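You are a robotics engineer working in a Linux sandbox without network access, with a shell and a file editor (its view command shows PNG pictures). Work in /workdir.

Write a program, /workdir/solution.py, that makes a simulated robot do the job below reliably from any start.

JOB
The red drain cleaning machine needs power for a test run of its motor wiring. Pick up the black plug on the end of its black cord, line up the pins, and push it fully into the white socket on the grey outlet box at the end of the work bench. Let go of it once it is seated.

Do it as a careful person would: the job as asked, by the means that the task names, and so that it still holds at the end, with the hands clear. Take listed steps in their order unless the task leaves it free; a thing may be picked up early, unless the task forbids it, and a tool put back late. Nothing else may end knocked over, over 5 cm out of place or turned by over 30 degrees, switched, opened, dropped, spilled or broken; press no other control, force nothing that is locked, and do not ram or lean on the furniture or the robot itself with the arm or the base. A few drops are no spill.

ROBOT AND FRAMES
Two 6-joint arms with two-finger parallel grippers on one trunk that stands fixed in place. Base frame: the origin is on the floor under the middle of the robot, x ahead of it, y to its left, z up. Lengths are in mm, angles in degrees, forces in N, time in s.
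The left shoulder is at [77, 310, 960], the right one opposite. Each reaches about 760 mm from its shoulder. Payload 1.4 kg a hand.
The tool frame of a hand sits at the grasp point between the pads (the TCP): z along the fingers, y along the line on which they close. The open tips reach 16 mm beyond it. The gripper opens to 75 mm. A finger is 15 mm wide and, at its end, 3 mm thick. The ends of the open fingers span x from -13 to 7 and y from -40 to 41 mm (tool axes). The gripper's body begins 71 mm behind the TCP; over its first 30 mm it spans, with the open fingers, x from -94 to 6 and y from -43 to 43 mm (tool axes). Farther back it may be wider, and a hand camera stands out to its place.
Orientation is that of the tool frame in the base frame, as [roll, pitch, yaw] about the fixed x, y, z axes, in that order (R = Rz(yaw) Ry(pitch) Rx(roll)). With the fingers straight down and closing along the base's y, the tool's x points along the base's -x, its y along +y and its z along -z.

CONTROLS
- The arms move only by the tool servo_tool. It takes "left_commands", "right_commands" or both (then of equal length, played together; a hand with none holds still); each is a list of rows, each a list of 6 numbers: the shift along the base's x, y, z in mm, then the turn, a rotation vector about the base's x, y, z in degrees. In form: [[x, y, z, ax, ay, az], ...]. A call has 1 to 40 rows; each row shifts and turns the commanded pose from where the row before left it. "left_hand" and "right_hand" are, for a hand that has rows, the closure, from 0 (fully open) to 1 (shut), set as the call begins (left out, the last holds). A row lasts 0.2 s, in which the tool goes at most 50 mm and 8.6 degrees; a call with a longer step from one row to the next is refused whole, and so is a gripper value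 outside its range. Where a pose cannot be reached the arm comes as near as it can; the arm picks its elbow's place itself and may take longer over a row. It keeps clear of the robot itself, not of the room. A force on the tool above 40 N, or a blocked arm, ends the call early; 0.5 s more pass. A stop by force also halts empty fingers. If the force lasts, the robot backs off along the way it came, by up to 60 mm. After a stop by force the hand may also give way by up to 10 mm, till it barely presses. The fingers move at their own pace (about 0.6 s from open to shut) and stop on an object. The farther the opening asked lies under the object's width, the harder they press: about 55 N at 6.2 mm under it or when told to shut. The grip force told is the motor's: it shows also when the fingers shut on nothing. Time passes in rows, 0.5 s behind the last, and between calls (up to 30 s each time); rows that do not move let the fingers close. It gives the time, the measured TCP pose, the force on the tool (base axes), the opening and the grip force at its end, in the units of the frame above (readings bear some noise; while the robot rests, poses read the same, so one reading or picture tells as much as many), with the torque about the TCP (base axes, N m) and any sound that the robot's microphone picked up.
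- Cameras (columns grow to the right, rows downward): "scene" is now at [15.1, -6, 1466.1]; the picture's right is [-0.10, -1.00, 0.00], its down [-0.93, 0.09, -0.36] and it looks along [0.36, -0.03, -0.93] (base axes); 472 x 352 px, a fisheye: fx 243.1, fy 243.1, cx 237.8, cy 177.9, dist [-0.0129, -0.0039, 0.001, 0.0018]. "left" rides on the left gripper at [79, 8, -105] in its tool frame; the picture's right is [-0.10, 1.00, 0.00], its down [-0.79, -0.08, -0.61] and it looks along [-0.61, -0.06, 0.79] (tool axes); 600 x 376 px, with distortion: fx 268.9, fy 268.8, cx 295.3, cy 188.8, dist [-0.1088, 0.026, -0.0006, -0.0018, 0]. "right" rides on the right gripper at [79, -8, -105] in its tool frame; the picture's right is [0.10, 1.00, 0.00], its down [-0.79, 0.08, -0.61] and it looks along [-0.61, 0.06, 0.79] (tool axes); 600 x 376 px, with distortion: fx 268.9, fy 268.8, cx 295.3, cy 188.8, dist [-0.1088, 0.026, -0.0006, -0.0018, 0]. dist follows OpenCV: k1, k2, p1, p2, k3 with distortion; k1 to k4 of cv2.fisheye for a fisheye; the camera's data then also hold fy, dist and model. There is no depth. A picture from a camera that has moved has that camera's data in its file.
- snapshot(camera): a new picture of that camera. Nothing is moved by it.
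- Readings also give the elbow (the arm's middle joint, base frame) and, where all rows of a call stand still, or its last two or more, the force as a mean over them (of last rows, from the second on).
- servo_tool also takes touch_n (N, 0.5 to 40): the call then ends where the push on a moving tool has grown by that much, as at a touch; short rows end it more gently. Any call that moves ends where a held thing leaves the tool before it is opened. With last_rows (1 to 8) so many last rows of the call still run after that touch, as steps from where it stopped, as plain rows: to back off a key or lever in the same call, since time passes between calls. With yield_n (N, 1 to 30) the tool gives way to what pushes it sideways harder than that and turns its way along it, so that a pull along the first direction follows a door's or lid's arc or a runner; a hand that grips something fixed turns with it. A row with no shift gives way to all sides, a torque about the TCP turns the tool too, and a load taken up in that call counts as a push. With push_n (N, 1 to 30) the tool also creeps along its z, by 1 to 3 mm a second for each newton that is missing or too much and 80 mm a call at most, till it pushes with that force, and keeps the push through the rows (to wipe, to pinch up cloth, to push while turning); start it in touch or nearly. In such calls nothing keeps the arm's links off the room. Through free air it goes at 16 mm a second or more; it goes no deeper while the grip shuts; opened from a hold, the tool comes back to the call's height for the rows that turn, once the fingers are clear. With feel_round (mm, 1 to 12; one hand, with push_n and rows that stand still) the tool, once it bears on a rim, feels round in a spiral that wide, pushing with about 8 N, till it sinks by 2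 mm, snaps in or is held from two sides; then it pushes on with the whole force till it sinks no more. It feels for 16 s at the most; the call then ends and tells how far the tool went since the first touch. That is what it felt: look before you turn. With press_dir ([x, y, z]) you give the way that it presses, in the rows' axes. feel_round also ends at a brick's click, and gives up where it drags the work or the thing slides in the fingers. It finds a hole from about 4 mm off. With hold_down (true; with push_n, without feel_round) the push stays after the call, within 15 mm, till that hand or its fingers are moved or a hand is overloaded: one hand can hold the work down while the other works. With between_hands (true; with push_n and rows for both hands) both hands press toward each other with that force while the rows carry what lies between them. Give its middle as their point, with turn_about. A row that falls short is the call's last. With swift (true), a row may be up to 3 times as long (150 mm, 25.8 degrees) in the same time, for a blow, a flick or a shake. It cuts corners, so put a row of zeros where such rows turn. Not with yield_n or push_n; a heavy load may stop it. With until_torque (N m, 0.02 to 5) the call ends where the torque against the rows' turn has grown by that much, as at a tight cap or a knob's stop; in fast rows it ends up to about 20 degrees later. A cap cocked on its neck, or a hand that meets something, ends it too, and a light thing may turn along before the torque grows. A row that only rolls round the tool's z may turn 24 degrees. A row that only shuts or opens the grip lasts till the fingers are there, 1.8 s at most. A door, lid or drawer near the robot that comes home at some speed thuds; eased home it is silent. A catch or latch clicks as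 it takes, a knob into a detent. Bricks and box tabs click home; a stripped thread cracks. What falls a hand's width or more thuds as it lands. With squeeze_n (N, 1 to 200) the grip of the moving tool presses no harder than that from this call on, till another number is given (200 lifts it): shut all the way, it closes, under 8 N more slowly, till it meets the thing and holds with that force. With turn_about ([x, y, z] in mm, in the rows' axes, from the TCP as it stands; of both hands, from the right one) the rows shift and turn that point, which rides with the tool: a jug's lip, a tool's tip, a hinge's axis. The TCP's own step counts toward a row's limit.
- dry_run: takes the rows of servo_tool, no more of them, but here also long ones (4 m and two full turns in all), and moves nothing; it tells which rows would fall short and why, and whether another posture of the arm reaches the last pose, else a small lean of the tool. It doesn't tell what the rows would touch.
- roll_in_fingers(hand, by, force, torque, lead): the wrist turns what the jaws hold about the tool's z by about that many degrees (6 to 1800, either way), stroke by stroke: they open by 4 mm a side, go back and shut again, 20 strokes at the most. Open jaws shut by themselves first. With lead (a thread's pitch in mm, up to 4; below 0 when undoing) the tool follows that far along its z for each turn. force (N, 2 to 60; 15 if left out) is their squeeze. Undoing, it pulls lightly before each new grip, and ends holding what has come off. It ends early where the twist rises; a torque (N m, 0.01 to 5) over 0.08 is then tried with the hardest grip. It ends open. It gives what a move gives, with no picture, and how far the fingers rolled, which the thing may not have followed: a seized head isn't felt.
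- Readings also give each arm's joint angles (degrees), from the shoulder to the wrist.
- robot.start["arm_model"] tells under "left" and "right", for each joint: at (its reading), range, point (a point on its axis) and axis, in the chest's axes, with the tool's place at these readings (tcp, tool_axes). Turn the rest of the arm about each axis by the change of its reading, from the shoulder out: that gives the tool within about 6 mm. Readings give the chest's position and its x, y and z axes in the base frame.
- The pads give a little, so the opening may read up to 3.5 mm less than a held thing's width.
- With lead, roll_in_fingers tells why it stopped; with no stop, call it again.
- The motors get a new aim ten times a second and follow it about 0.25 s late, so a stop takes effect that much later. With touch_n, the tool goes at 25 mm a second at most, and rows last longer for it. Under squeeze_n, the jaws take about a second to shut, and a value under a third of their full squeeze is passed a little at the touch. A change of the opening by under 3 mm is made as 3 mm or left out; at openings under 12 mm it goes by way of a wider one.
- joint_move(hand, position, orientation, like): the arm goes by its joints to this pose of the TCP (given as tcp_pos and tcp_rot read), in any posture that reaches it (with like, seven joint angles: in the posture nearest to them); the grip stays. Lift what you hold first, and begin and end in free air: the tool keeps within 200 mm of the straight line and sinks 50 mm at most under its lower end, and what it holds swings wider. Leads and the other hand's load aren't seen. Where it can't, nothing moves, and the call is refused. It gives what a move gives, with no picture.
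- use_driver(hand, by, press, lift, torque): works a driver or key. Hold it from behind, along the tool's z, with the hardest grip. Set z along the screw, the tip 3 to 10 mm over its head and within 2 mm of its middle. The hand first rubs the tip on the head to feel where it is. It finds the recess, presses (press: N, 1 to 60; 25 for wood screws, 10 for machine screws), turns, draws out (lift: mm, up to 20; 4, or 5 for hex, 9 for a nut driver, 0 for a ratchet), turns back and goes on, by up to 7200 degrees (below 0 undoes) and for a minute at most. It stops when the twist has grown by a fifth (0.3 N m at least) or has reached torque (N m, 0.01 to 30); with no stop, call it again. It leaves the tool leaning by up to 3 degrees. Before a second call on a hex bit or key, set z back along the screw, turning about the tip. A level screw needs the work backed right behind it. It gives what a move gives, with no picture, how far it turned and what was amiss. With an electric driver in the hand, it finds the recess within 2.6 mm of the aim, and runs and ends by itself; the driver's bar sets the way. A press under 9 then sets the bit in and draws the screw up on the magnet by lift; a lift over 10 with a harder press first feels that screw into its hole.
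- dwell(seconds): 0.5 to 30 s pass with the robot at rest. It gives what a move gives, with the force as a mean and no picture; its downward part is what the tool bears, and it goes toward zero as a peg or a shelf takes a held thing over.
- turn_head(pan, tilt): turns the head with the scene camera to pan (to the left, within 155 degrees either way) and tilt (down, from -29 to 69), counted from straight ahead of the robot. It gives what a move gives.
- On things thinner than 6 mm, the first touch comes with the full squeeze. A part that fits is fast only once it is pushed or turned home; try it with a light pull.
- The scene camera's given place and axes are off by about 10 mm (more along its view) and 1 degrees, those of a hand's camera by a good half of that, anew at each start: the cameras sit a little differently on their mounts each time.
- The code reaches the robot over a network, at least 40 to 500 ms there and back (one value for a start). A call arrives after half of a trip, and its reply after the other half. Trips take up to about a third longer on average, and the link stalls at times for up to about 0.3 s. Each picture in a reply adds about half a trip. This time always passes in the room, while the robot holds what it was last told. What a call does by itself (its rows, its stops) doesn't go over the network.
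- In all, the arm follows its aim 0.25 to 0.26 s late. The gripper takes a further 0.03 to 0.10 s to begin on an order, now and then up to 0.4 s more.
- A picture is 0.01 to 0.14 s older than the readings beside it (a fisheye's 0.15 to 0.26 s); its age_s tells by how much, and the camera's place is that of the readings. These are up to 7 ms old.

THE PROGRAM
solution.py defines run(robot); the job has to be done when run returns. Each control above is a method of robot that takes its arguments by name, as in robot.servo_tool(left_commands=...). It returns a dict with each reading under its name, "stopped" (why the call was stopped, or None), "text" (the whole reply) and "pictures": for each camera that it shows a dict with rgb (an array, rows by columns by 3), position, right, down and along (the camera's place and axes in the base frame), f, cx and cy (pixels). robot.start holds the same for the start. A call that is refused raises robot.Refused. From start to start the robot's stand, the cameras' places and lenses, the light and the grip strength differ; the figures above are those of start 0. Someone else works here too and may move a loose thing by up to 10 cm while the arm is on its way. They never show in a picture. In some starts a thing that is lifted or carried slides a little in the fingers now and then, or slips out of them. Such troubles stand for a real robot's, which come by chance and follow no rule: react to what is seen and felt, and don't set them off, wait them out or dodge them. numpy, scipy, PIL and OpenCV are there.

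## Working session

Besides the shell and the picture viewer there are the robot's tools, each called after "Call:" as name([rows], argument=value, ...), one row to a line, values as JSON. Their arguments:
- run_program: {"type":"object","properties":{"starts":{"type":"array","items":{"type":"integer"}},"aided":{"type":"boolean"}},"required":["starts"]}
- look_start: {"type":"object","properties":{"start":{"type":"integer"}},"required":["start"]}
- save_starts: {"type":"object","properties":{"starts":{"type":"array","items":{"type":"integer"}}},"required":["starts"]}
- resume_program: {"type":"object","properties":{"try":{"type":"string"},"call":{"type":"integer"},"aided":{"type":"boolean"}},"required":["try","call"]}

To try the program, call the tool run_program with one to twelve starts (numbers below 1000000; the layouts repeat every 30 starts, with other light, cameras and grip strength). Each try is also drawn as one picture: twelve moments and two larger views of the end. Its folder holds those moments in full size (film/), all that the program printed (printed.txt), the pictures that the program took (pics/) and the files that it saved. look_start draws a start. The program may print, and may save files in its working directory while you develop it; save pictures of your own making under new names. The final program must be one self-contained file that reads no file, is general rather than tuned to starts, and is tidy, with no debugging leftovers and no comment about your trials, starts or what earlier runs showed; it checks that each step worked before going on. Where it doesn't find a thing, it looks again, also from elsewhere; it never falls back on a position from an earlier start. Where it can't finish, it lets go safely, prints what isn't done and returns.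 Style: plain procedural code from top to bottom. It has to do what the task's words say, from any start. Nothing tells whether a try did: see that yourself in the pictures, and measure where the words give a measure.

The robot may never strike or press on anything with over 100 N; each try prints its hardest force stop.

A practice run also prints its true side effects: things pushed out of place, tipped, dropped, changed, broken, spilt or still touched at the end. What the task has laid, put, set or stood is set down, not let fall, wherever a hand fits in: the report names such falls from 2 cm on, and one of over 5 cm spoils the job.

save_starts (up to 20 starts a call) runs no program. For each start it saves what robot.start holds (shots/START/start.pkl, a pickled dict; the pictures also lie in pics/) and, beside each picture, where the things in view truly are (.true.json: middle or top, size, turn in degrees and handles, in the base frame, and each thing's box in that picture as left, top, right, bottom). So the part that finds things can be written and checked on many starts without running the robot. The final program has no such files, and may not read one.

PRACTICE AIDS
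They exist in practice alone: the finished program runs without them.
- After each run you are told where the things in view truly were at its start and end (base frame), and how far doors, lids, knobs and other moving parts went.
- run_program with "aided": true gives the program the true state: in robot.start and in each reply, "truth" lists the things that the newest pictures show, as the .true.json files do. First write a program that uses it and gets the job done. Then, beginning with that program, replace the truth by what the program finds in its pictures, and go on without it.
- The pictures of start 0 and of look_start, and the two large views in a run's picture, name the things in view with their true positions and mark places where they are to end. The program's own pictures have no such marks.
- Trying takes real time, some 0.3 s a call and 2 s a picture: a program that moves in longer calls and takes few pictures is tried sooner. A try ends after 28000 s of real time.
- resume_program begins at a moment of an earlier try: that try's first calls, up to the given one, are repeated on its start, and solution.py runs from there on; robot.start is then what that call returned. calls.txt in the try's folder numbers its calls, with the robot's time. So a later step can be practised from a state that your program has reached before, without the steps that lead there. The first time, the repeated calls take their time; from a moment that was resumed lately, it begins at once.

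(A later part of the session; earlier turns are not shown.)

View /workdir/pics/a.png

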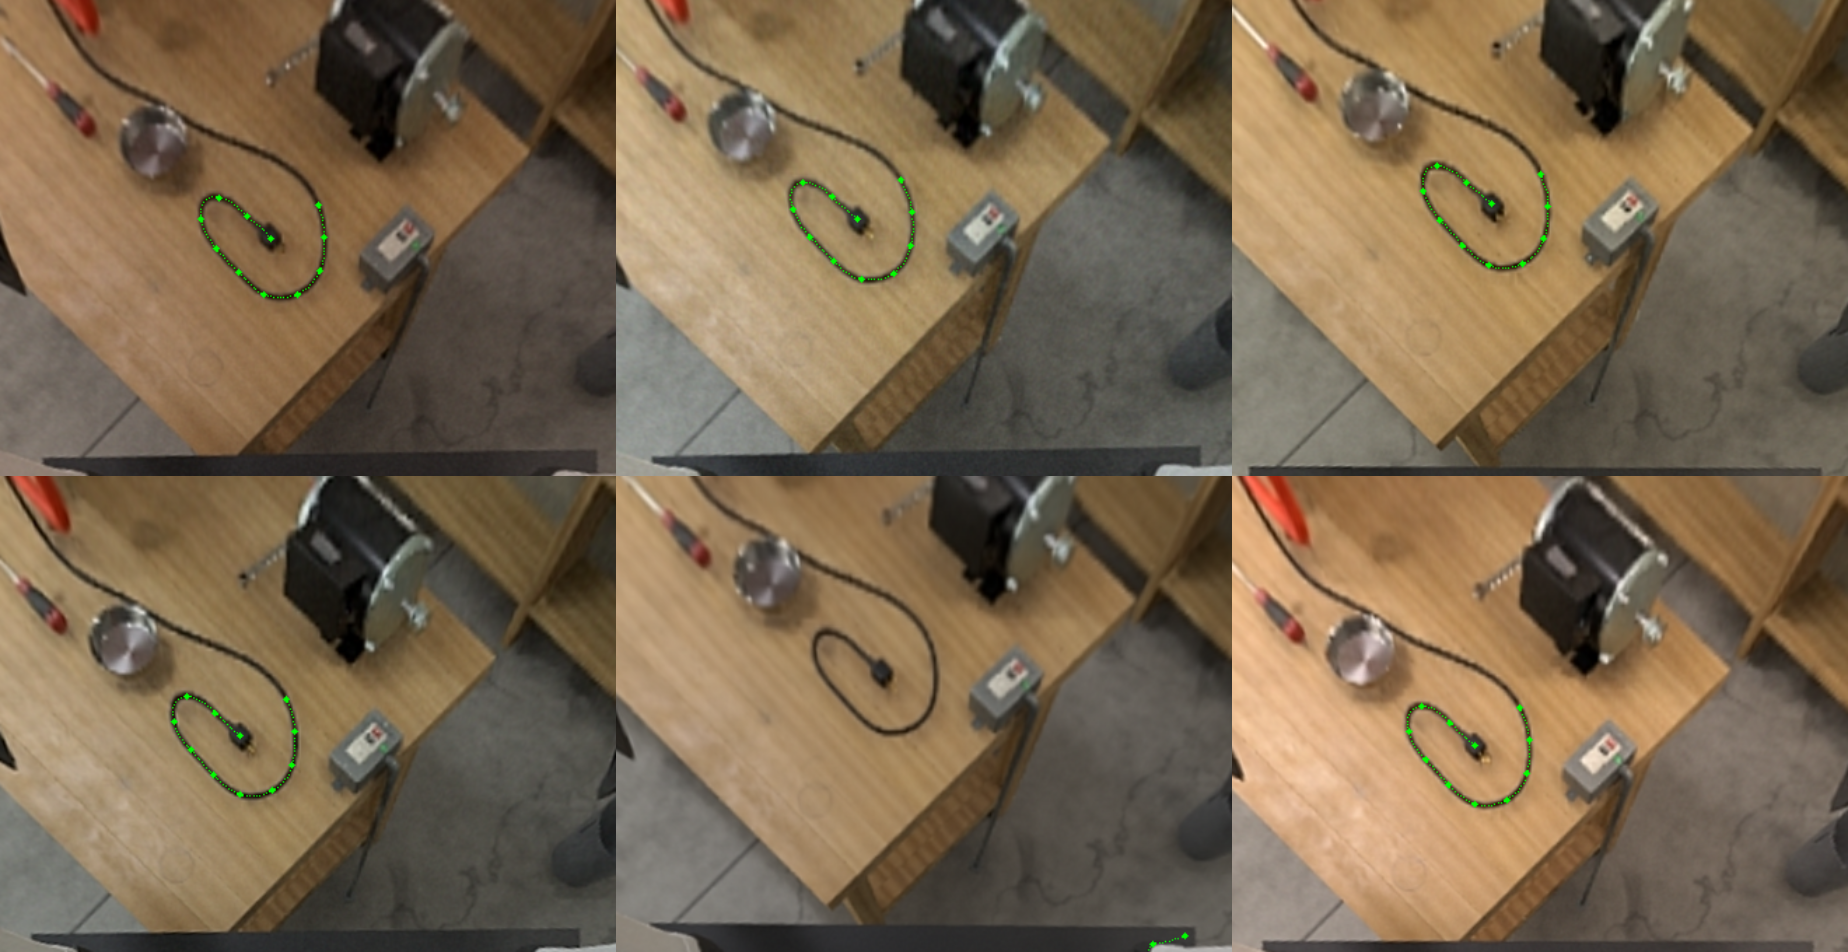

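```bash
cd /workdir; ls; ls src dev runs; wc -l src/*.py; cat src/a_head.py src/b_arm.py
```

```text
dev
pics
runs
shots
solution.py
src
start0
dev:
aid.py
base.py
box.pkl
cam.py
coll.py
crop.py
e1.py
e10.py
e11.py
e12.py
e13.py
e14.py
e15.py
e16.py
e2.py
e3.py
e4.py
e5.py
e6.py
e7.py
e8.py
e9.py
emb.py
kin.py
lib.py
m1.py
m2.py
m3.py
m4.py
m5.py
m6.py
mk.sh
sheet.py
vik.py
vis.py

runs:
002_start1
004_start3
005_start1
006_start2
007_start0
008_start0
009_start0
010_start1
011_start2
012_start1
013_start1
014_start1
015_start1
016_start1
017_start1
018_start1
019_start4
019_start7
020_start4
020_start5
021_start10
021_start11
021_start12
021_start13
021_start8
021_start9

src:
a_head.py
b_arm.py
c_cam.py
d_shapes.py
e_find.py
   72 src/a_head.py
  140 src/b_arm.py
  210 src/c_cam.py
   48 src/d_shapes.py
   84 src/e_find.py
  554 total
"""Plug the drain cleaner's cord into the bench outlet.

The right hand lifts the cord so that the plug hangs free, the left hand takes the
plug from its ground side, lines it up with the socket by its camera and pushes it home.
"""
import cv2
import numpy as np
from scipy import ndimage
from scipy.spatial import ConvexHull
from scipy.spatial.transform import Rotation

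HANDS = ('left', 'right')
UP = np.array([0., 0., 1.])


# ---------------------------------------------------------------- geometry
# A pose is a pair (position in mm, rotation matrix).

def unit(v):
    v = np.asarray(v, float)
    return v / np.linalg.norm(v, axis=-1, keepdims=True)


def heading(azimuth):
    return np.array([np.cos(np.radians(azimuth)), np.sin(np.radians(azimuth)), 0.])


def azimuth_of(v):
    return np.degrees(np.arctan2(v[1], v[0]))


def turned(vector):
    return Rotation.from_rotvec(np.asarray(vector, float), degrees=True).as_matrix()


def turn_of(R):
    return Rotation.from_matrix(R).as_rotvec(degrees=True)


def frame(z, x):
    z = unit(z)
    x = unit(x - z * np.dot(x, z))
    return np.column_stack([x, np.cross(z, x), z])


def leaning(azimuth, lean):
    """Tool axes with the fingers leaning from straight down toward an azimuth."""
    s, c = np.sin(np.radians(lean)), np.cos(np.radians(lean))
    return frame(s * heading(azimuth) - c * UP, -c * heading(azimuth) - s * UP)


def chain(a, b):
    return a[0] + a[1] @ b[0], a[1] @ b[1]


def inverse(a):
    return -a[1].T @ a[0], a[1].T


def shifted(a, shift):
    return a[0] + shift, a[1]


def placed(a, points):
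    return np.asarray(points, float) @ a[1].T + a[0]


def apart(a, b):
    """Distance (mm) and angle (degrees) between two poses."""
    return np.linalg.norm(a[0] - b[0]), np.linalg.norm(turn_of(a[1] @ b[1].T))


# ---------------------------------------------------------------- the arms

JOINT_RANGE = np.array([[-148, 173], [-88, 118], [2, 175], [-88, 88], [2, 178], [-118, 118]], float)
JOINT_PLAY = np.array([0.1, 0.85, 0.25, 0.1, 0.1, 0.15])    # degrees that friction holds a joint back
SIDE = {'left': -1., 'right': 1.}
UPPER_ARM, FOREARM, FOREARM_BEND = 264., np.hypot(245, 60), np.degrees(np.arctan2(60, 245))


def shoulder(hand):
    return np.array([60., -300. * SIDE[hand], 960.])


def joints_for(hand, pose):
    """Joint angles for a tool pose, and their margin to the nearest limit (below 0: out of reach)."""
    side, x, z = SIDE[hand], pose[1][:, 0], pose[1][:, 2]
    wrist = pose[0] - 44. * x - 166.3 * z - shoulder(hand)
    swing = azimuth_of(wrist)
    ahead, across = heading(swing), heading(swing + 90)
    link = unit(z - (z @ across) * across)
    x0 = np.cross(across, link)
    r, h = (wrist - 74 * link) @ ahead - 20, (wrist - 74 * link)[2]
    span = np.hypot(r, h)
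    bend = np.arccos(np.clip((span ** 2 - UPPER_ARM ** 2 - FOREARM ** 2) / (2 * UPPER_ARM * FOREARM), -1, 1))
    lift = np.degrees(np.arctan2(r, h) - np.arctan2(FOREARM * np.sin(bend), UPPER_ARM + FOREARM * np.cos(bend)))
    elbow = np.degrees(bend) + FOREARM_BEND
    pitch = (np.degrees(np.arctan2(link @ ahead, link[2])) - lift - elbow + 180) % 360 - 180
    yaw = 90 - side * np.degrees(np.arcsin(np.clip(z @ across, -1, 1)))
    roll = side * np.degrees(np.arctan2(np.cross(x0, x) @ z, x0 @ x))
    q = np.array([side * swing, lift, elbow, pitch, yaw, roll])
    return q, min((q - JOINT_RANGE[:, 0]).min(), (JOINT_RANGE[:, 1] - q).min(), (UPPER_ARM + FOREARM - span) / 2)


def margin(hand, pose):
    return joints_for(hand, pose)[1]


def pose_for(hand, q):
    side = SIDE[hand]
    ahead, across = heading(side * q[0]), heading(side * q[0] + 90)
    angles = np.radians([q[1], q[1] + q[2], q[1] + q[2] - 90, q[1] + q[2] + q[3]])
    links = np.outer(np.sin(angles), ahead) + np.outer(np.cos(angles), UP)
    wrist = shoulder(hand) + 20 * ahead + np.array([UPPER_ARM, 245, 60, 74]) @ links
    x0 = np.cross(across, links[3])
    z = turned(x0 * side * (q[4] - 90)) @ links[3]
    x = turned(z * side * q[5]) @ x0
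    return wrist + 44 * x + 166.3 * z, frame(z, x)


def tool_pose(state, hand):
    reading = state['reading']
    return (np.array(reading[hand + '_tcp_pos'], float),
            Rotation.from_euler('xyz', reading[hand + '_tcp_rot'], degrees=True).as_matrix())


def opening(state, hand):
    return state['reading'][hand + '_opening']


def between(hand, a, b, count):
    """Poses from a to b: on a straight line if the arm can follow one, else by its joints."""
    parts = np.arange(1, count + 1) / count
    turn = turn_of(b[1] @ a[1].T)
    line = [(a[0] + t * (b[0] - a[0]), turned(t * turn) @ a[1]) for t in parts]
    if all(margin(hand, pose) > 0.5 for pose in line[:-1]):
        return line
    qa, qb = joints_for(hand, a)[0], joints_for(hand, b)[0]
    return [pose_for(hand, qa + t * (qb - qa)) for t in parts[:-1]] + [b]


def rows_along(start, path):
    return [[*map(float, b[0] - a[0]), *map(float, turn_of(b[1] @ a[1].T))] for a, b in zip([start] + path, path)]


def follow(state, paths, **options):
    """Leads the hands' aims along their paths, a pose a row. True if nothing stopped them."""
    rows = {hand + '_commands': rows_along(state['aim'][hand], path) for hand, path in paths.items()}
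    state['reading'] = state['robot'].servo_tool(**rows, **options)
    for hand, path in paths.items():
        q = [joints_for(hand, pose)[0] for pose in [state['aim'][hand]] + path]
        for change in np.diff(q, axis=0):
            state['play'][hand] = np.clip(state['play'][hand] + change / JOINT_PLAY, -1, 1)
        state['aim'][hand] = tool_pose(state, hand) if state['reading']['stopped'] else path[-1]
    return not state['reading']['stopped']


def move(state, step=35., rest=1, widths=None, **goals):
    """Moves one or both hands to their goals at `step` mm a row, setting the given openings."""
    options = {hand + '_hand': float(np.clip(1 - width / 75, 0, 1)) for hand, width in (widths or {}).items()}
    count = 1
    while True:
        paths = {hand: between(hand, state['aim'][hand], goal, count) for hand, goal in goals.items()}
        rows = np.array([rows_along(state['aim'][hand], path) for hand, path in paths.items()])
        excess = max(np.linalg.norm(rows[..., :3], axis=-1).max() / step,
                     np.linalg.norm(rows[..., 3:], axis=-1).max() / min(8., step / 3))
        if excess <= 1 or count > 150:
            break
        count = max(count + 1, int(count * excess))
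    paths = {hand: path + [path[-1]] * rest for hand, path in paths.items()}
    return all(follow(state, {hand: path[i:i + 40] for hand, path in paths.items()}, **options)
               for i in range(0, count + rest, 40))


def set_opening(state, hand, width):
    move(state, rest=4, widths={hand: width}, **{hand: state['aim'][hand]})
    return opening(state, hand)


def difference(a, b):
    return np.append(a[0] - b[0], turn_of(a[1] @ b[1].T))


def steer(state, hand, goal, within=0.8, tries=5, step=20.):
    """Brings the measured tool pose to the goal, making up for the joints' friction and load.

    The second joint sticks most, so the others make up for a small error of it.
    """
    for _ in range(tries):
        now = tool_pose(state, hand)
        distance, angle = apart(now, goal)
        if distance < within and angle < 0.5 + within:
            break
        q = joints_for(hand, now)[0]
        missing = joints_for(hand, goal)[0] - q
        if abs(missing[1]) < 0.4 and np.abs(missing).max() < 3:
            slopes = np.column_stack([100 * difference(pose_for(hand, q + d), now) for d in 0.01 * np.eye(6)])
            slopes[:, 1] = 0
            missing = np.linalg.lstsq(slopes, difference(goal, now), rcond=1e-6)[0]
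        slack = np.where(np.abs(missing) < 0.05, 0, np.sign(missing) - state['play'][hand]) * JOINT_PLAY
        aim = pose_for(hand, joints_for(hand, state['aim'][hand])[0] + missing + slack)
        if margin(hand, aim) < 0 or not move(state, step=step, **{hand: aim}):
            return False
    return True


def begin(robot):
    state = {'robot': robot, 'reading': robot.start, 'mount': {}, 'play': {hand: np.zeros(6) for hand in HANDS}}
    state['aim'] = {hand: tool_pose(state, hand) for hand in HANDS}
    return state
```

```bash
cd /workdir; cat src/c_cam.py src/d_shapes.py
```

```text
# ---------------------------------------------------------------- pictures

DARK, LIGHT, BRASS, GREY, RED = range(5)    # the ways in which a part stands out from what is round it


def view_of(picture):
    """A picture with its camera's pose, and with one map for each way of standing out."""
    rgb = picture['rgb'].astype(np.float32)
    light = rgb.mean(axis=2) / max(np.percentile(rgb, 80), 40.) * 0.75
    soft = cv2.GaussianBlur(rgb, (0, 0), 0.6)
    r, g, b = np.moveaxis(soft / (soft.sum(axis=2, keepdims=True) + 90), 2, 0)
    axes = np.column_stack([picture['right'], picture['down'], picture['along']])
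    return {'camera': (np.array(picture['position'], float), Rotation.from_matrix(axes).as_matrix()),
            'focus': np.array([picture['f'], picture['fy']]), 'centre': np.array([picture['cx'], picture['cy']]),
            'dist': np.array(picture['dist'], float), 'fisheye': picture['model'] == 'fisheye', 'rgb': rgb,
            'maps': np.array([-light, light, 2.5 * ((r + g) / 2 - b), 2.5 * (b - r), 2 * (r - g)], np.float32)}


def pixels_of(view, points):
    """Where points, given in the base frame, show in the picture."""
    x, y, z = np.moveaxis((points - view['camera'][0]) @ view['camera'][1], -1, 0)
    k = view['dist']
    if view['fisheye']:
        side = np.hypot(x, y) + 1e-9
        t = np.arctan2(side, z)
        scale = t * np.polyval([*k[::-1], 1], t * t) / side
        u, v = x * scale, y * scale
    else:
        x, y = x / np.maximum(z, 1), y / np.maximum(z, 1)
        r2 = np.minimum(x * x + y * y, 3)
        scale = np.polyval([k[4], k[1], k[0], 1], r2)
        u = x * scale + 2 * k[2] * x * y + k[3] * (r2 + 2 * x * x)
        v = y * scale + 2 * k[3] * x * y + k[2] * (r2 + 2 * y * y)
    return np.stack([u, v], -1) * view['focus'] + view['centre']


def ray_of(view, pixel):
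    matrix = np.diag([*view['focus'], 1.])
    matrix[:2, 2] = view['centre']
    undistort = cv2.fisheye.undistortPoints if view['fisheye'] else cv2.undistortPoints
    x, y = undistort(np.array(pixel, float).reshape(1, 1, 2), matrix, view['dist']).ravel()
    return view['camera'][1] @ unit([x, y, 1])


def inside(view, pixels, border=0):
    height, width = view['rgb'].shape[:2]
    return ((pixels >= border) & (pixels <= [width - 1 - border, height - 1 - border])).all(axis=-1)


def sampled(image, pixels):
    return ndimage.map_coordinates(image, [pixels[..., 1], pixels[..., 0]], order=1, mode='nearest')


# ---------------------------------------------------------------- fitting a shape's outline to pictures
# A shape is a list of convex parts. A part without a way of standing out only hides others.

def part(points, way=None, weight=1.):
    hull = ConvexHull(points)
    return {'points': hull.points[hull.vertices], 'planes': np.unique(hull.equations.round(6), axis=0),
            'way': way, 'weight': weight}


def block(xs, ys, zs, radius=0.):
    """Corner points of a block between the given limits, rounded by a radius."""
    limits = np.array([xs, ys, zs], float) + [radius, -radius]
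    corners = np.array([[x, y, z] for x in limits[0] for y in limits[1] for z in limits[2]])
    if radius == 0:
        return corners
    octant = unit([[i, j, 3 - i - j] for i in range(4) for j in range(4 - i)])
    return np.vstack([c + radius * octant * np.sign(c - corners.mean(axis=0)) for c in corners])


def rod(x, y, *rings):
    """Points of a round part along z, given by rings of (z, radius)."""
    return np.array([[x, y, z] + radius * heading(a) for z, radius in rings for a in range(0, 360, 20)])


def entry_along(planes, eye, rays):
    """How far along each ray (1: its end) it enters a convex part; infinite where it misses."""
    rate, depth = rays @ planes[:, :3].T, -(planes[:, :3] @ eye + planes[:, 3])
    t = depth / np.where(np.abs(rate) < 1e-9, 1e-9, rate)
    enter, leave = np.where(rate < -1e-9, t, 0).max(axis=1), np.where(rate > -1e-9, t, np.inf).min(axis=1)
    return np.where(enter < leave, enter, np.inf)


def outline(view, shape, pose, spacing=2.):
    """Points on the visible outline of a shape: (points, pixels, outward normals, ways, weights)."""
    eye = placed(inverse(pose), view['camera'][0])
    found = []
    for own in shape:
        if own['way'] is None:
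            continue
        seen = placed(chain(inverse(view['camera']), pose), own['points'])
        flat = (seen[:, :2] / np.maximum(seen[:, 2:], 1) * view['focus']).astype(np.float32)
        ring = cv2.convexHull(flat, returnPoints=False).ravel()
        ring = np.append(ring, ring[0])
        along = np.append(0, np.cumsum(np.linalg.norm(np.diff(flat[ring], axis=0), axis=1)))
        at = np.linspace(0, along[-1], int(np.clip(along[-1] / spacing, 6, 400)), endpoint=False) + 0.3
        points, before, after = (np.column_stack([np.interp(at + d, along, c) for c in own['points'][ring].T])
                                 for d in (0, -0.2, 0.2))
        pixels = pixels_of(view, placed(pose, points))
        tangents = pixels_of(view, placed(pose, after)) - pixels_of(view, placed(pose, before))
        normals = unit(tangents[:, ::-1] * [1, -1] + 1e-12)
        keep = inside(view, pixels, 3)
        for other in shape:
            if other is not own:
                limit = np.inf if other['way'] == own['way'] else 0.998
                keep &= entry_along(other['planes'], eye, points - eye) >= limit
        for other, where in view.get('screens', []):
            start = placed(inverse(where), view['camera'][0])
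            keep &= np.isinf(entry_along(other['planes'], start, placed(chain(inverse(where), pose), points) - start))
        count = keep.sum()
        found.append((points[keep], pixels[keep], normals[keep], np.full(count, own['way']), np.full(count, own['weight'])))
    return [np.concatenate(column) for column in zip(*found)]


def edges_near(view, pixels, normals, ways, reach):
    """For each outline point: how far along its normal the picture's edge lies, and how clear it is (0 to 1)."""
    steps = np.arange(-reach - 1, reach + 1.01, 0.5)
    spots = pixels[:, None] + steps[:, None] * normals[:, None]
    sideways = normals[:, None, ::-1] * [0.8, -0.8]
    profiles = np.zeros(spots.shape[:2])
    for way in np.unique(ways):
        rows = ways == way
        profiles[rows] = sum(sampled(view['maps'][way], spots[rows] + k * sideways[rows]) for k in (-1, 0, 1)) / 3
    fall = -2 * ndimage.gaussian_filter1d(profiles, 1.4, axis=1, order=1, mode='nearest')
    peak = (fall[:, 1:-1] >= fall[:, :-2]) & (fall[:, 1:-1] > fall[:, 2:])
    worth = np.sqrt(np.maximum(fall[:, 1:-1], 0)) * np.exp(-0.5 * (steps[1:-1] / reach) ** 2) * peak
    best, rows = worth.argmax(axis=1) + 1, np.arange(len(pixels))
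    a, b, c = fall[rows, best - 1], fall[rows, best], fall[rows, best + 1]
    offsets = steps[best] + np.clip(0.25 * (a - c) / np.minimum(a - 2 * b + c, -1e-9), -0.25, 0.25)
    return offsets, np.clip((b - 0.006) / 0.025, 0, 1) * (worth.max(axis=1) > 0)


def nudged(pose, change):
    """A pose shifted (mm) and turned (degrees) along its own axes."""
    return chain(pose, (change[:3], turned(change[3:])))


def fit(views, shape, guess, spread, reaches=(8, 6, 4, 3, 2, 2, 2), start=None):
    """The pose at which a shape's outline lies best on the edges of the views, and the share of it that does.

    `spread` tells how far off the guess may be, along and about its own axes.
    """
    pose, share = start or guess, 0.
    trust = np.diag(1 / np.array(spread, float) ** 2)
    for reach in reaches:
        slopes, offsets, weights, wholes = [], [], [], []
        for view in views:
            points, pixels, normals, ways, weight = outline(view, shape, pose)
            offset, clear = edges_near(view, pixels, normals, ways, reach)
            moved = [pixels_of(view, placed(nudged(pose, d), points)) - pixels for d in 0.01 * np.eye(6)]
            slopes.append(100 * np.einsum('kij,ij->ik', moved, normals))
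            offsets.append(offset)
            weights.append(clear * weight)
            wholes.append(weight)
        slope, offset, weight, whole = map(np.concatenate, (slopes, offsets, weights, wholes))
        if len(offset) < 12:
            return pose, 0.
        off = chain(inverse(guess), pose)
        gone, change = np.append(off[0], turn_of(off[1])), np.zeros(6)
        for scale in (1., 0.6, 0.4, 0.3):
            robust = weight / (1 + ((offset - slope @ change) / (scale * reach)) ** 2) ** 2 / (0.25 * reach) ** 2 / 4
            change = np.linalg.solve(slope.T * robust @ slope + trust, slope.T * robust @ offset - trust @ gone)
        share = weight @ (np.abs(offset - slope @ change) < 1) / whole.sum()
        pose = nudged(pose, change)
    return pose, share


def edge_map(view, way, direction):
    """How well each pixel looks like an edge whose outward normal has this direction (in sixteenths of a turn)."""
    known = view.setdefault('edges', {})
    if (way, direction) not in known:
        gy, gx = np.gradient(cv2.GaussianBlur(view['maps'][way], (0, 0), 0.9))
        size = np.hypot(gx, gy) + 1e-6
        nx, ny, _ = heading(direction * 22.5)
        facing = np.maximum(-(gx * nx + gy * ny) / size, 0)
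        known[way, direction] = cv2.blur((np.tanh(size / 0.035) * facing ** 4).astype(np.float32), (2, 2))
    return known[way, direction]


def search(view, shape, guesses, window, keep=4):
    """The best poses when each guess is slid over the picture by up to `window` pixels."""
    results = []
    for guess in guesses:
        _, pixels, normals, ways, weights = outline(view, shape, guess, spacing=3.)
        if len(pixels) < 12:
            continue
        directions = np.round(np.degrees(np.arctan2(normals[:, 1], normals[:, 0])) / 22.5).astype(int) % 16
        total = np.zeros((2 * window + 1,) * 2, np.float32)
        for (u, v), way, direction, weight in zip(np.round(pixels).astype(int) - window, ways, directions, weights):
            patch = edge_map(view, way, direction)[max(v, 0):v + len(total), max(u, 0):u + len(total)]
            total[max(-v, 0):, max(-u, 0):][:patch.shape[0], :patch.shape[1]] += weight * patch
        slide = np.array(np.unravel_index(total.argmax(), total.shape))[::-1] - window
        old, new = ray_of(view, pixels.mean(axis=0)), ray_of(view, pixels.mean(axis=0) + slide)
        swing = turned(np.degrees(np.cross(old, new)))
        eye = view['camera'][0]
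        results.append((total.max() / weights.sum(), (eye + swing @ (guess[0] - eye), swing @ guess[1])))
    return [pose for _, pose in sorted(results, key=lambda result: -result[0])[:keep]]


def locate(view, shape, guess, spread, window, rolls=(0,), ranges=(1,)):
    """Searches round a guess, rolled about the line of sight and at several ranges, and fits the best finds."""
    eye = view['camera'][0]
    sight = guess[0] - eye
    guesses = [(eye + k * sight, turned(roll * unit(sight)) @ guess[1]) for roll in rolls for k in ranges]
    fits = [fit([view], shape, guess, spread, (4, 3, 2, 2, 2), start) for start in search(view, shape, guesses, window)]
    return max(fits, key=lambda result: result[1], default=(guess, 0.))


# ---------------------------------------------------------------- the things
# The plug's frame lies in its face, with z along the pins and y toward the ground pin.
# The outlet's frame is that of the seated plug.

PLUG = [part(block([-15, 15], [-12, 12], [-34, 0], 4.7), DARK),
        part(rod(0, 0, (-33, 7), (-52.5, 5.6)), DARK),
        part(rod(0, 0, (-52, 4), (-66, 4)), DARK, 0.01),
        part(rod(0, 7.5, (-1, 2.2), (18.4, 2.2)), BRASS),
        part(block([5.4, 7.3], [-5.7, 1.1], [-1, 15.6]), BRASS),
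        part(block([-7.3, -5.4], [-5.7, 1.1], [-1, 15.6]), BRASS)]
OUTLET = [part(block([-16.5, 16.5], [-13.5, 13.5], [0, 5.1]), LIGHT),
          part(block([-16.5, 16.5], [-53.1, -13], [2.8, 5.1]), LIGHT),
          part(block([-8.6, 8.6], [-32.5, -22.7], [-2.6, 4.8], 0.8), DARK),
          part(block([-8.6, 8.6], [-48, -38.2], [-2.6, 4.8], 0.8), RED),
          part(block([17.9, 33], [-39.3, -31.5], [3.9, 4.2]), DARK),
          part(block([-35.2, 35.2], [-76.6, 37.1], [4.1, 47.3], 4), GREY, 0.5),
          part(rod(-20, 27, (30, 9), (70, 9))[:, [2, 0, 1]])]


def fingers(width):
    """The two fingers in the tool's frame: the tips exactly, the rest roughly and on the large side."""
    tip = np.array([[1, 0, 15.5], [7.6, 0, 15.5], [1, 2.7, 15.2], [7.6, 2.7, 15.2], *block([-32.6, 7.2], [0, 7.7], [-12, -12])])
    root = np.vstack([block([-33.6, 8.2], [-1, 8.7], [-10, -10]), block([-78, 10], [-1, 35], [-55, -55])])
    return [part((points + [0, width / 2, 0]) * [1, side, 1], DARK, weight)
            for side in (-1, 1) for points, weight in ((tip, 1.), (root, 0.001))]


def take_view(state, camera):
    """A new view. A hand's camera is put where its fingertips showed it to be, and they screen off what they hide."""
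    reply = state['robot'].snapshot(camera=camera)
    view = view_of(reply['pictures'][camera])
    if camera in state['mount']:
        tool = tool_pose(state, camera)
        view['camera'] = chain(view['camera'], state['mount'][camera])
        view['screens'] = [(finger, tool) for finger in fingers(opening(state, camera) - 1)]
    return view


def find_mount(state, hand):
    """Measures from the open fingertips how the hand's camera sits. True if they were clear to see."""
    state['mount'].pop(hand, None)
    view, tool = take_view(state, hand), tool_pose(state, hand)
    seen, share = locate(view, fingers(opening(state, hand)), tool, [6, 6, 6, 0.6, 0.6, 0.6], 36,
                         ranges=np.arange(0.88, 1.13, 0.02))
    state['mount'][hand] = chain(inverse(view['camera']), chain(chain(tool, inverse(seen)), view['camera']))
    return share > 0.65
```

```bash
cd /workdir; cat src/e_find.py; cat dev/m6.py; cat dev/base.py dev/aid.py dev/emb.py dev/mk.sh
```

```text
# ---------------------------------------------------------------- finding things from above

CELL = 2.5                                  # mm a pixel in a top view
AREA = np.array([[150., -550.], [1000., 550.]])
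BENCH_GUESS = 760.                          # a work bench's usual height; it is measured later


def top_view(view, height):
    """The picture laid out on a level plane: rows along x, columns along y."""
    x, y = np.meshgrid(*(np.arange(low, high, CELL) for low, high in AREA.T), indexing='ij')
    pixels = pixels_of(view, np.dstack([x, y, np.full_like(x, height)])).astype(np.float32)
    return np.maximum(cv2.remap(view['rgb'], pixels, None, cv2.INTER_CUBIC), 0)


def disc(diameter):
    size = int(diameter / CELL / 2) * 2 + 1
    return cv2.getStructuringElement(cv2.MORPH_ELLIPSE, (size, size))


def outlet_from_above(view):
    """The outlet's rough pose, from its grey top with white plate, black and red button; None if not seen."""
    height = BENCH_GUESS + OUTLET[5]['points'][:, 2].max()
    top = top_view(view, height)
    around = cv2.blur(top.mean(axis=2), (41, 41))[..., None] + 20
    r, g, b = np.moveaxis(top / around, 2, 0)
    colours = np.dstack([(r + g + b) / 3, 2 * (r - g), 2 * (g - b)]).astype(np.float32)
    patches = [(5, [0.85, 0, 0]), (0, [1.25, 0.05, 0.1]), (1, [1.15, 0.05, 0.1]), (2, [0.45, 0, 0]), (3, [0.7, 0.9, 0.05])]
    best = (0.62, None)
    for yaw in range(0, 360, 6):
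        axes = frame(-UP, heading(yaw))
        pattern = np.full((61, 61, 3), [1., 0.3, 0.35], np.float32)
        for index, colour in patches:
            corners = (OUTLET[index]['points'] + [0, 20, 0]) @ axes.T[:, 1::-1] / CELL + 30
            cv2.fillConvexPoly(pattern, cv2.convexHull(np.round(corners * 16).astype(np.int32)), colour, shift=4)
        match = cv2.matchTemplate(colours, cv2.GaussianBlur(pattern, (0, 0), 1), cv2.TM_CCOEFF_NORMED)
        if match.max() > best[0]:
            middle = AREA[0] + CELL * (np.array(np.unravel_index(match.argmax(), match.shape)) + 30)
            best = (match.max(), (np.append(middle, height) + 20 * axes[:, 1], axes))
    return best


def traced_from(ridge, start, steps=100, stride=6.):
    """The best smooth path along a thin dark line from a point, and how clear it is on average."""
    ways = np.arange(0., 360., 10.)
    paths = np.tile(np.append(start, 0.), (len(ways), 1, 1))
    scores = np.zeros(len(ways))
    for step in range(steps):
        bends = np.array([0.]) if step < 4 else np.array([-15, -8, -3, 0, 3, 8, 15.])
        parents = np.repeat(np.arange(len(ways)), len(bends))
        bend = np.tile(bends, len(ways))
        way = ways[parents] + bend
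        ahead = np.column_stack([np.cos(np.radians(way)), np.sin(np.radians(way))])
        point = paths[parents, -1, :2] + stride * ahead
        middle, left, right = (sampled(ridge, ((point + d * ahead[:, ::-1] * [-1, 1] - AREA[0]) / CELL)[:, ::-1])
                               for d in (0, -11, 11))
        clear = middle - (step >= 4) * (left + right) / 2
        score = scores[parents] + clear - 0.0006 * bend ** 2
        order = np.argsort(-score)
        _, first = np.unique(np.round(np.column_stack([point / 2, way % 360 / 6]))[order], axis=0, return_index=True)
        kept = order[np.sort(first)[:150]]
        paths = np.concatenate([paths[parents[kept]], np.column_stack([point, clear])[kept, None]], axis=1)
        ways, scores = way[kept], score[kept]
    return paths[0, :, :2], paths[0, :, 2]


def cord_from_above(view, bench):
    """Points 6 mm apart along the cord, from the middle of the plug on; None if not seen."""
    light = top_view(view, bench + 5).mean(axis=2)
    ground = cv2.morphologyEx(cv2.medianBlur(light, 5), cv2.MORPH_CLOSE, disc(70))
    dark = 1 - light / (cv2.blur(ground, (9, 9)) + 5)
    lumps = cv2.GaussianBlur(cv2.morphologyEx(dark, cv2.MORPH_OPEN, disc(20)), (0, 0), 3)
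    lumps -= 1.5 * np.maximum(cv2.blur(lumps, (35, 35)) - 0.1, 0)
    peaks = np.argwhere((lumps == cv2.dilate(lumps, disc(40))) & (lumps > 0.25))
    best = (0.2, None)
    for peak in sorted(peaks, key=lambda peak: -lumps[tuple(peak)])[:12]:
        path, clear = traced_from(dark, AREA[0] + CELL * peak)
        worth = np.sort(clear[5:75])[:50].mean()
        print('  ', path[0], round(lumps[tuple(peak)], 2), round(worth, 2))
        if worth > best[0]:
            path = np.column_stack([path, np.full(len(path), bench + 4)])
            best = (worth, path)
    return best


exec(open('dev/base.py').read())
import time
ims=[]
for f in sys.argv[1:]:
    v=load(f); t=time.process_time()
    s,o=outlet_from_above(v); w,c=cord_from_above(v,760)
    print(f,round(s,2),o and (o[0],round(azimuth_of(o[1][:,0]))),round(w,2),c is not None and c[0],round(time.process_time()-t,1))
    im=np.ascontiguousarray(top_view(v,765)[:,:,::-1].clip(0,255).astype(np.uint8))
    if c is not None:
        for i,p in enumerate(c): cv2.circle(im,tuple(int(round(x)) for x in ((p[:2]-AREA[0])/CELL)[::-1]),2 if i%10==0 else 0,(0,255,0),-1)
    if o is not None: cv2.line(im,*[tuple(int(x) for x in ((p[:2]-AREA[0])/CELL)[::-1]) for p in (o[0],o[0]+40*o[1][:,1])],(255,0,0))
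    ims.append(cv2.resize(im[::-1,::-1],None,fx=1.4,fy=1.4))
sheet(ims[:12],cols=3)
import glob as _g
for _f in sorted(_g.glob('/workdir/src/*.py')): exec(compile(open(_f).read(), _f, 'exec'))
exec(open('/workdir/dev/vis.py').read())
np.set_printoptions(suppress=True, linewidth=170, precision=2)
import pickle
TRUTH = {}
LOG = []
def note(rep):
    for t in rep.get('truth', []) or []: TRUTH[t['name']] = t
class Spy:
    def __init__(s, robot): s.r = robot; s.start = robot.start; s.Refused = robot.Refused; s.n = 0; note(robot.start)
    def __getattr__(s, name):
        def call(**kw):
            rep = getattr(s.r, name)(**kw); s.n += 1; note(rep); s.last = rep
            LOG.append((name, kw, {k: v for k, v in rep.items() if k != 'pictures'}))
            return rep
        return call
def show(state, tag, hand, goal=None):
    r = state['reading']; p = tool_pose(state, hand); goal = goal or state['aim'][hand]
    print('#%d' % state['robot'].n, tag, hand, np.round(p[0], 1), 'err', np.round(p[0]-goal[0], 1), np.round(turn_of(p[1]@goal[1].T), 1), 'm', round(margin(hand, goal)), r['stopped'], 'F', r[hand+'_wrist_force'], 'o', r[hand+'_opening'])
def vec(p): return '%s %s' % (np.round(p[0], 1), np.round(turn_of(p[1]), 1))
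def sayplug(tag):
    t = TRUTH['machine plug']; print('    plug', tag, t['centre'], t['yaw'], t['tilt'])
def grip_in_plug(theta, back=20., side=0.):
    s, c = np.sin(np.radians(theta)), np.cos(np.radians(theta))
    return np.array([0, side, -back]), frame([0, -s, c], np.array([0, c, s]))
def save(state, name='state.pkl', **kw):
    pickle.dump(({k: v for k, v in state.items() if k != 'robot'}, kw, LOG), open(name, 'wb'))
np.set_printoptions(suppress=True, linewidth=200)
import sys,pickle,base64
st,kw,log=pickle.load(open(sys.argv[1],'rb'))
st.pop('reading',None)
print('import base64\nSAVED=pickle.loads(base64.b64decode(%r))'%base64.b64encode(pickle.dumps((st,kw))))
print('def restore(robot):\n    robot=Spy(robot); st=begin(robot); st.update(SAVED[0]); st["reading"]=robot.dwell(seconds=0.5); return robot,st,SAVED[1]')
#!/bin/sh
cd /workdir; cat src/[a-y]_*.py dev/aid.py > solution.py
if [ -n "$2" ]; then python3 dev/emb.py $2 >> solution.py; fi
cat dev/$1.py >> solution.py
```

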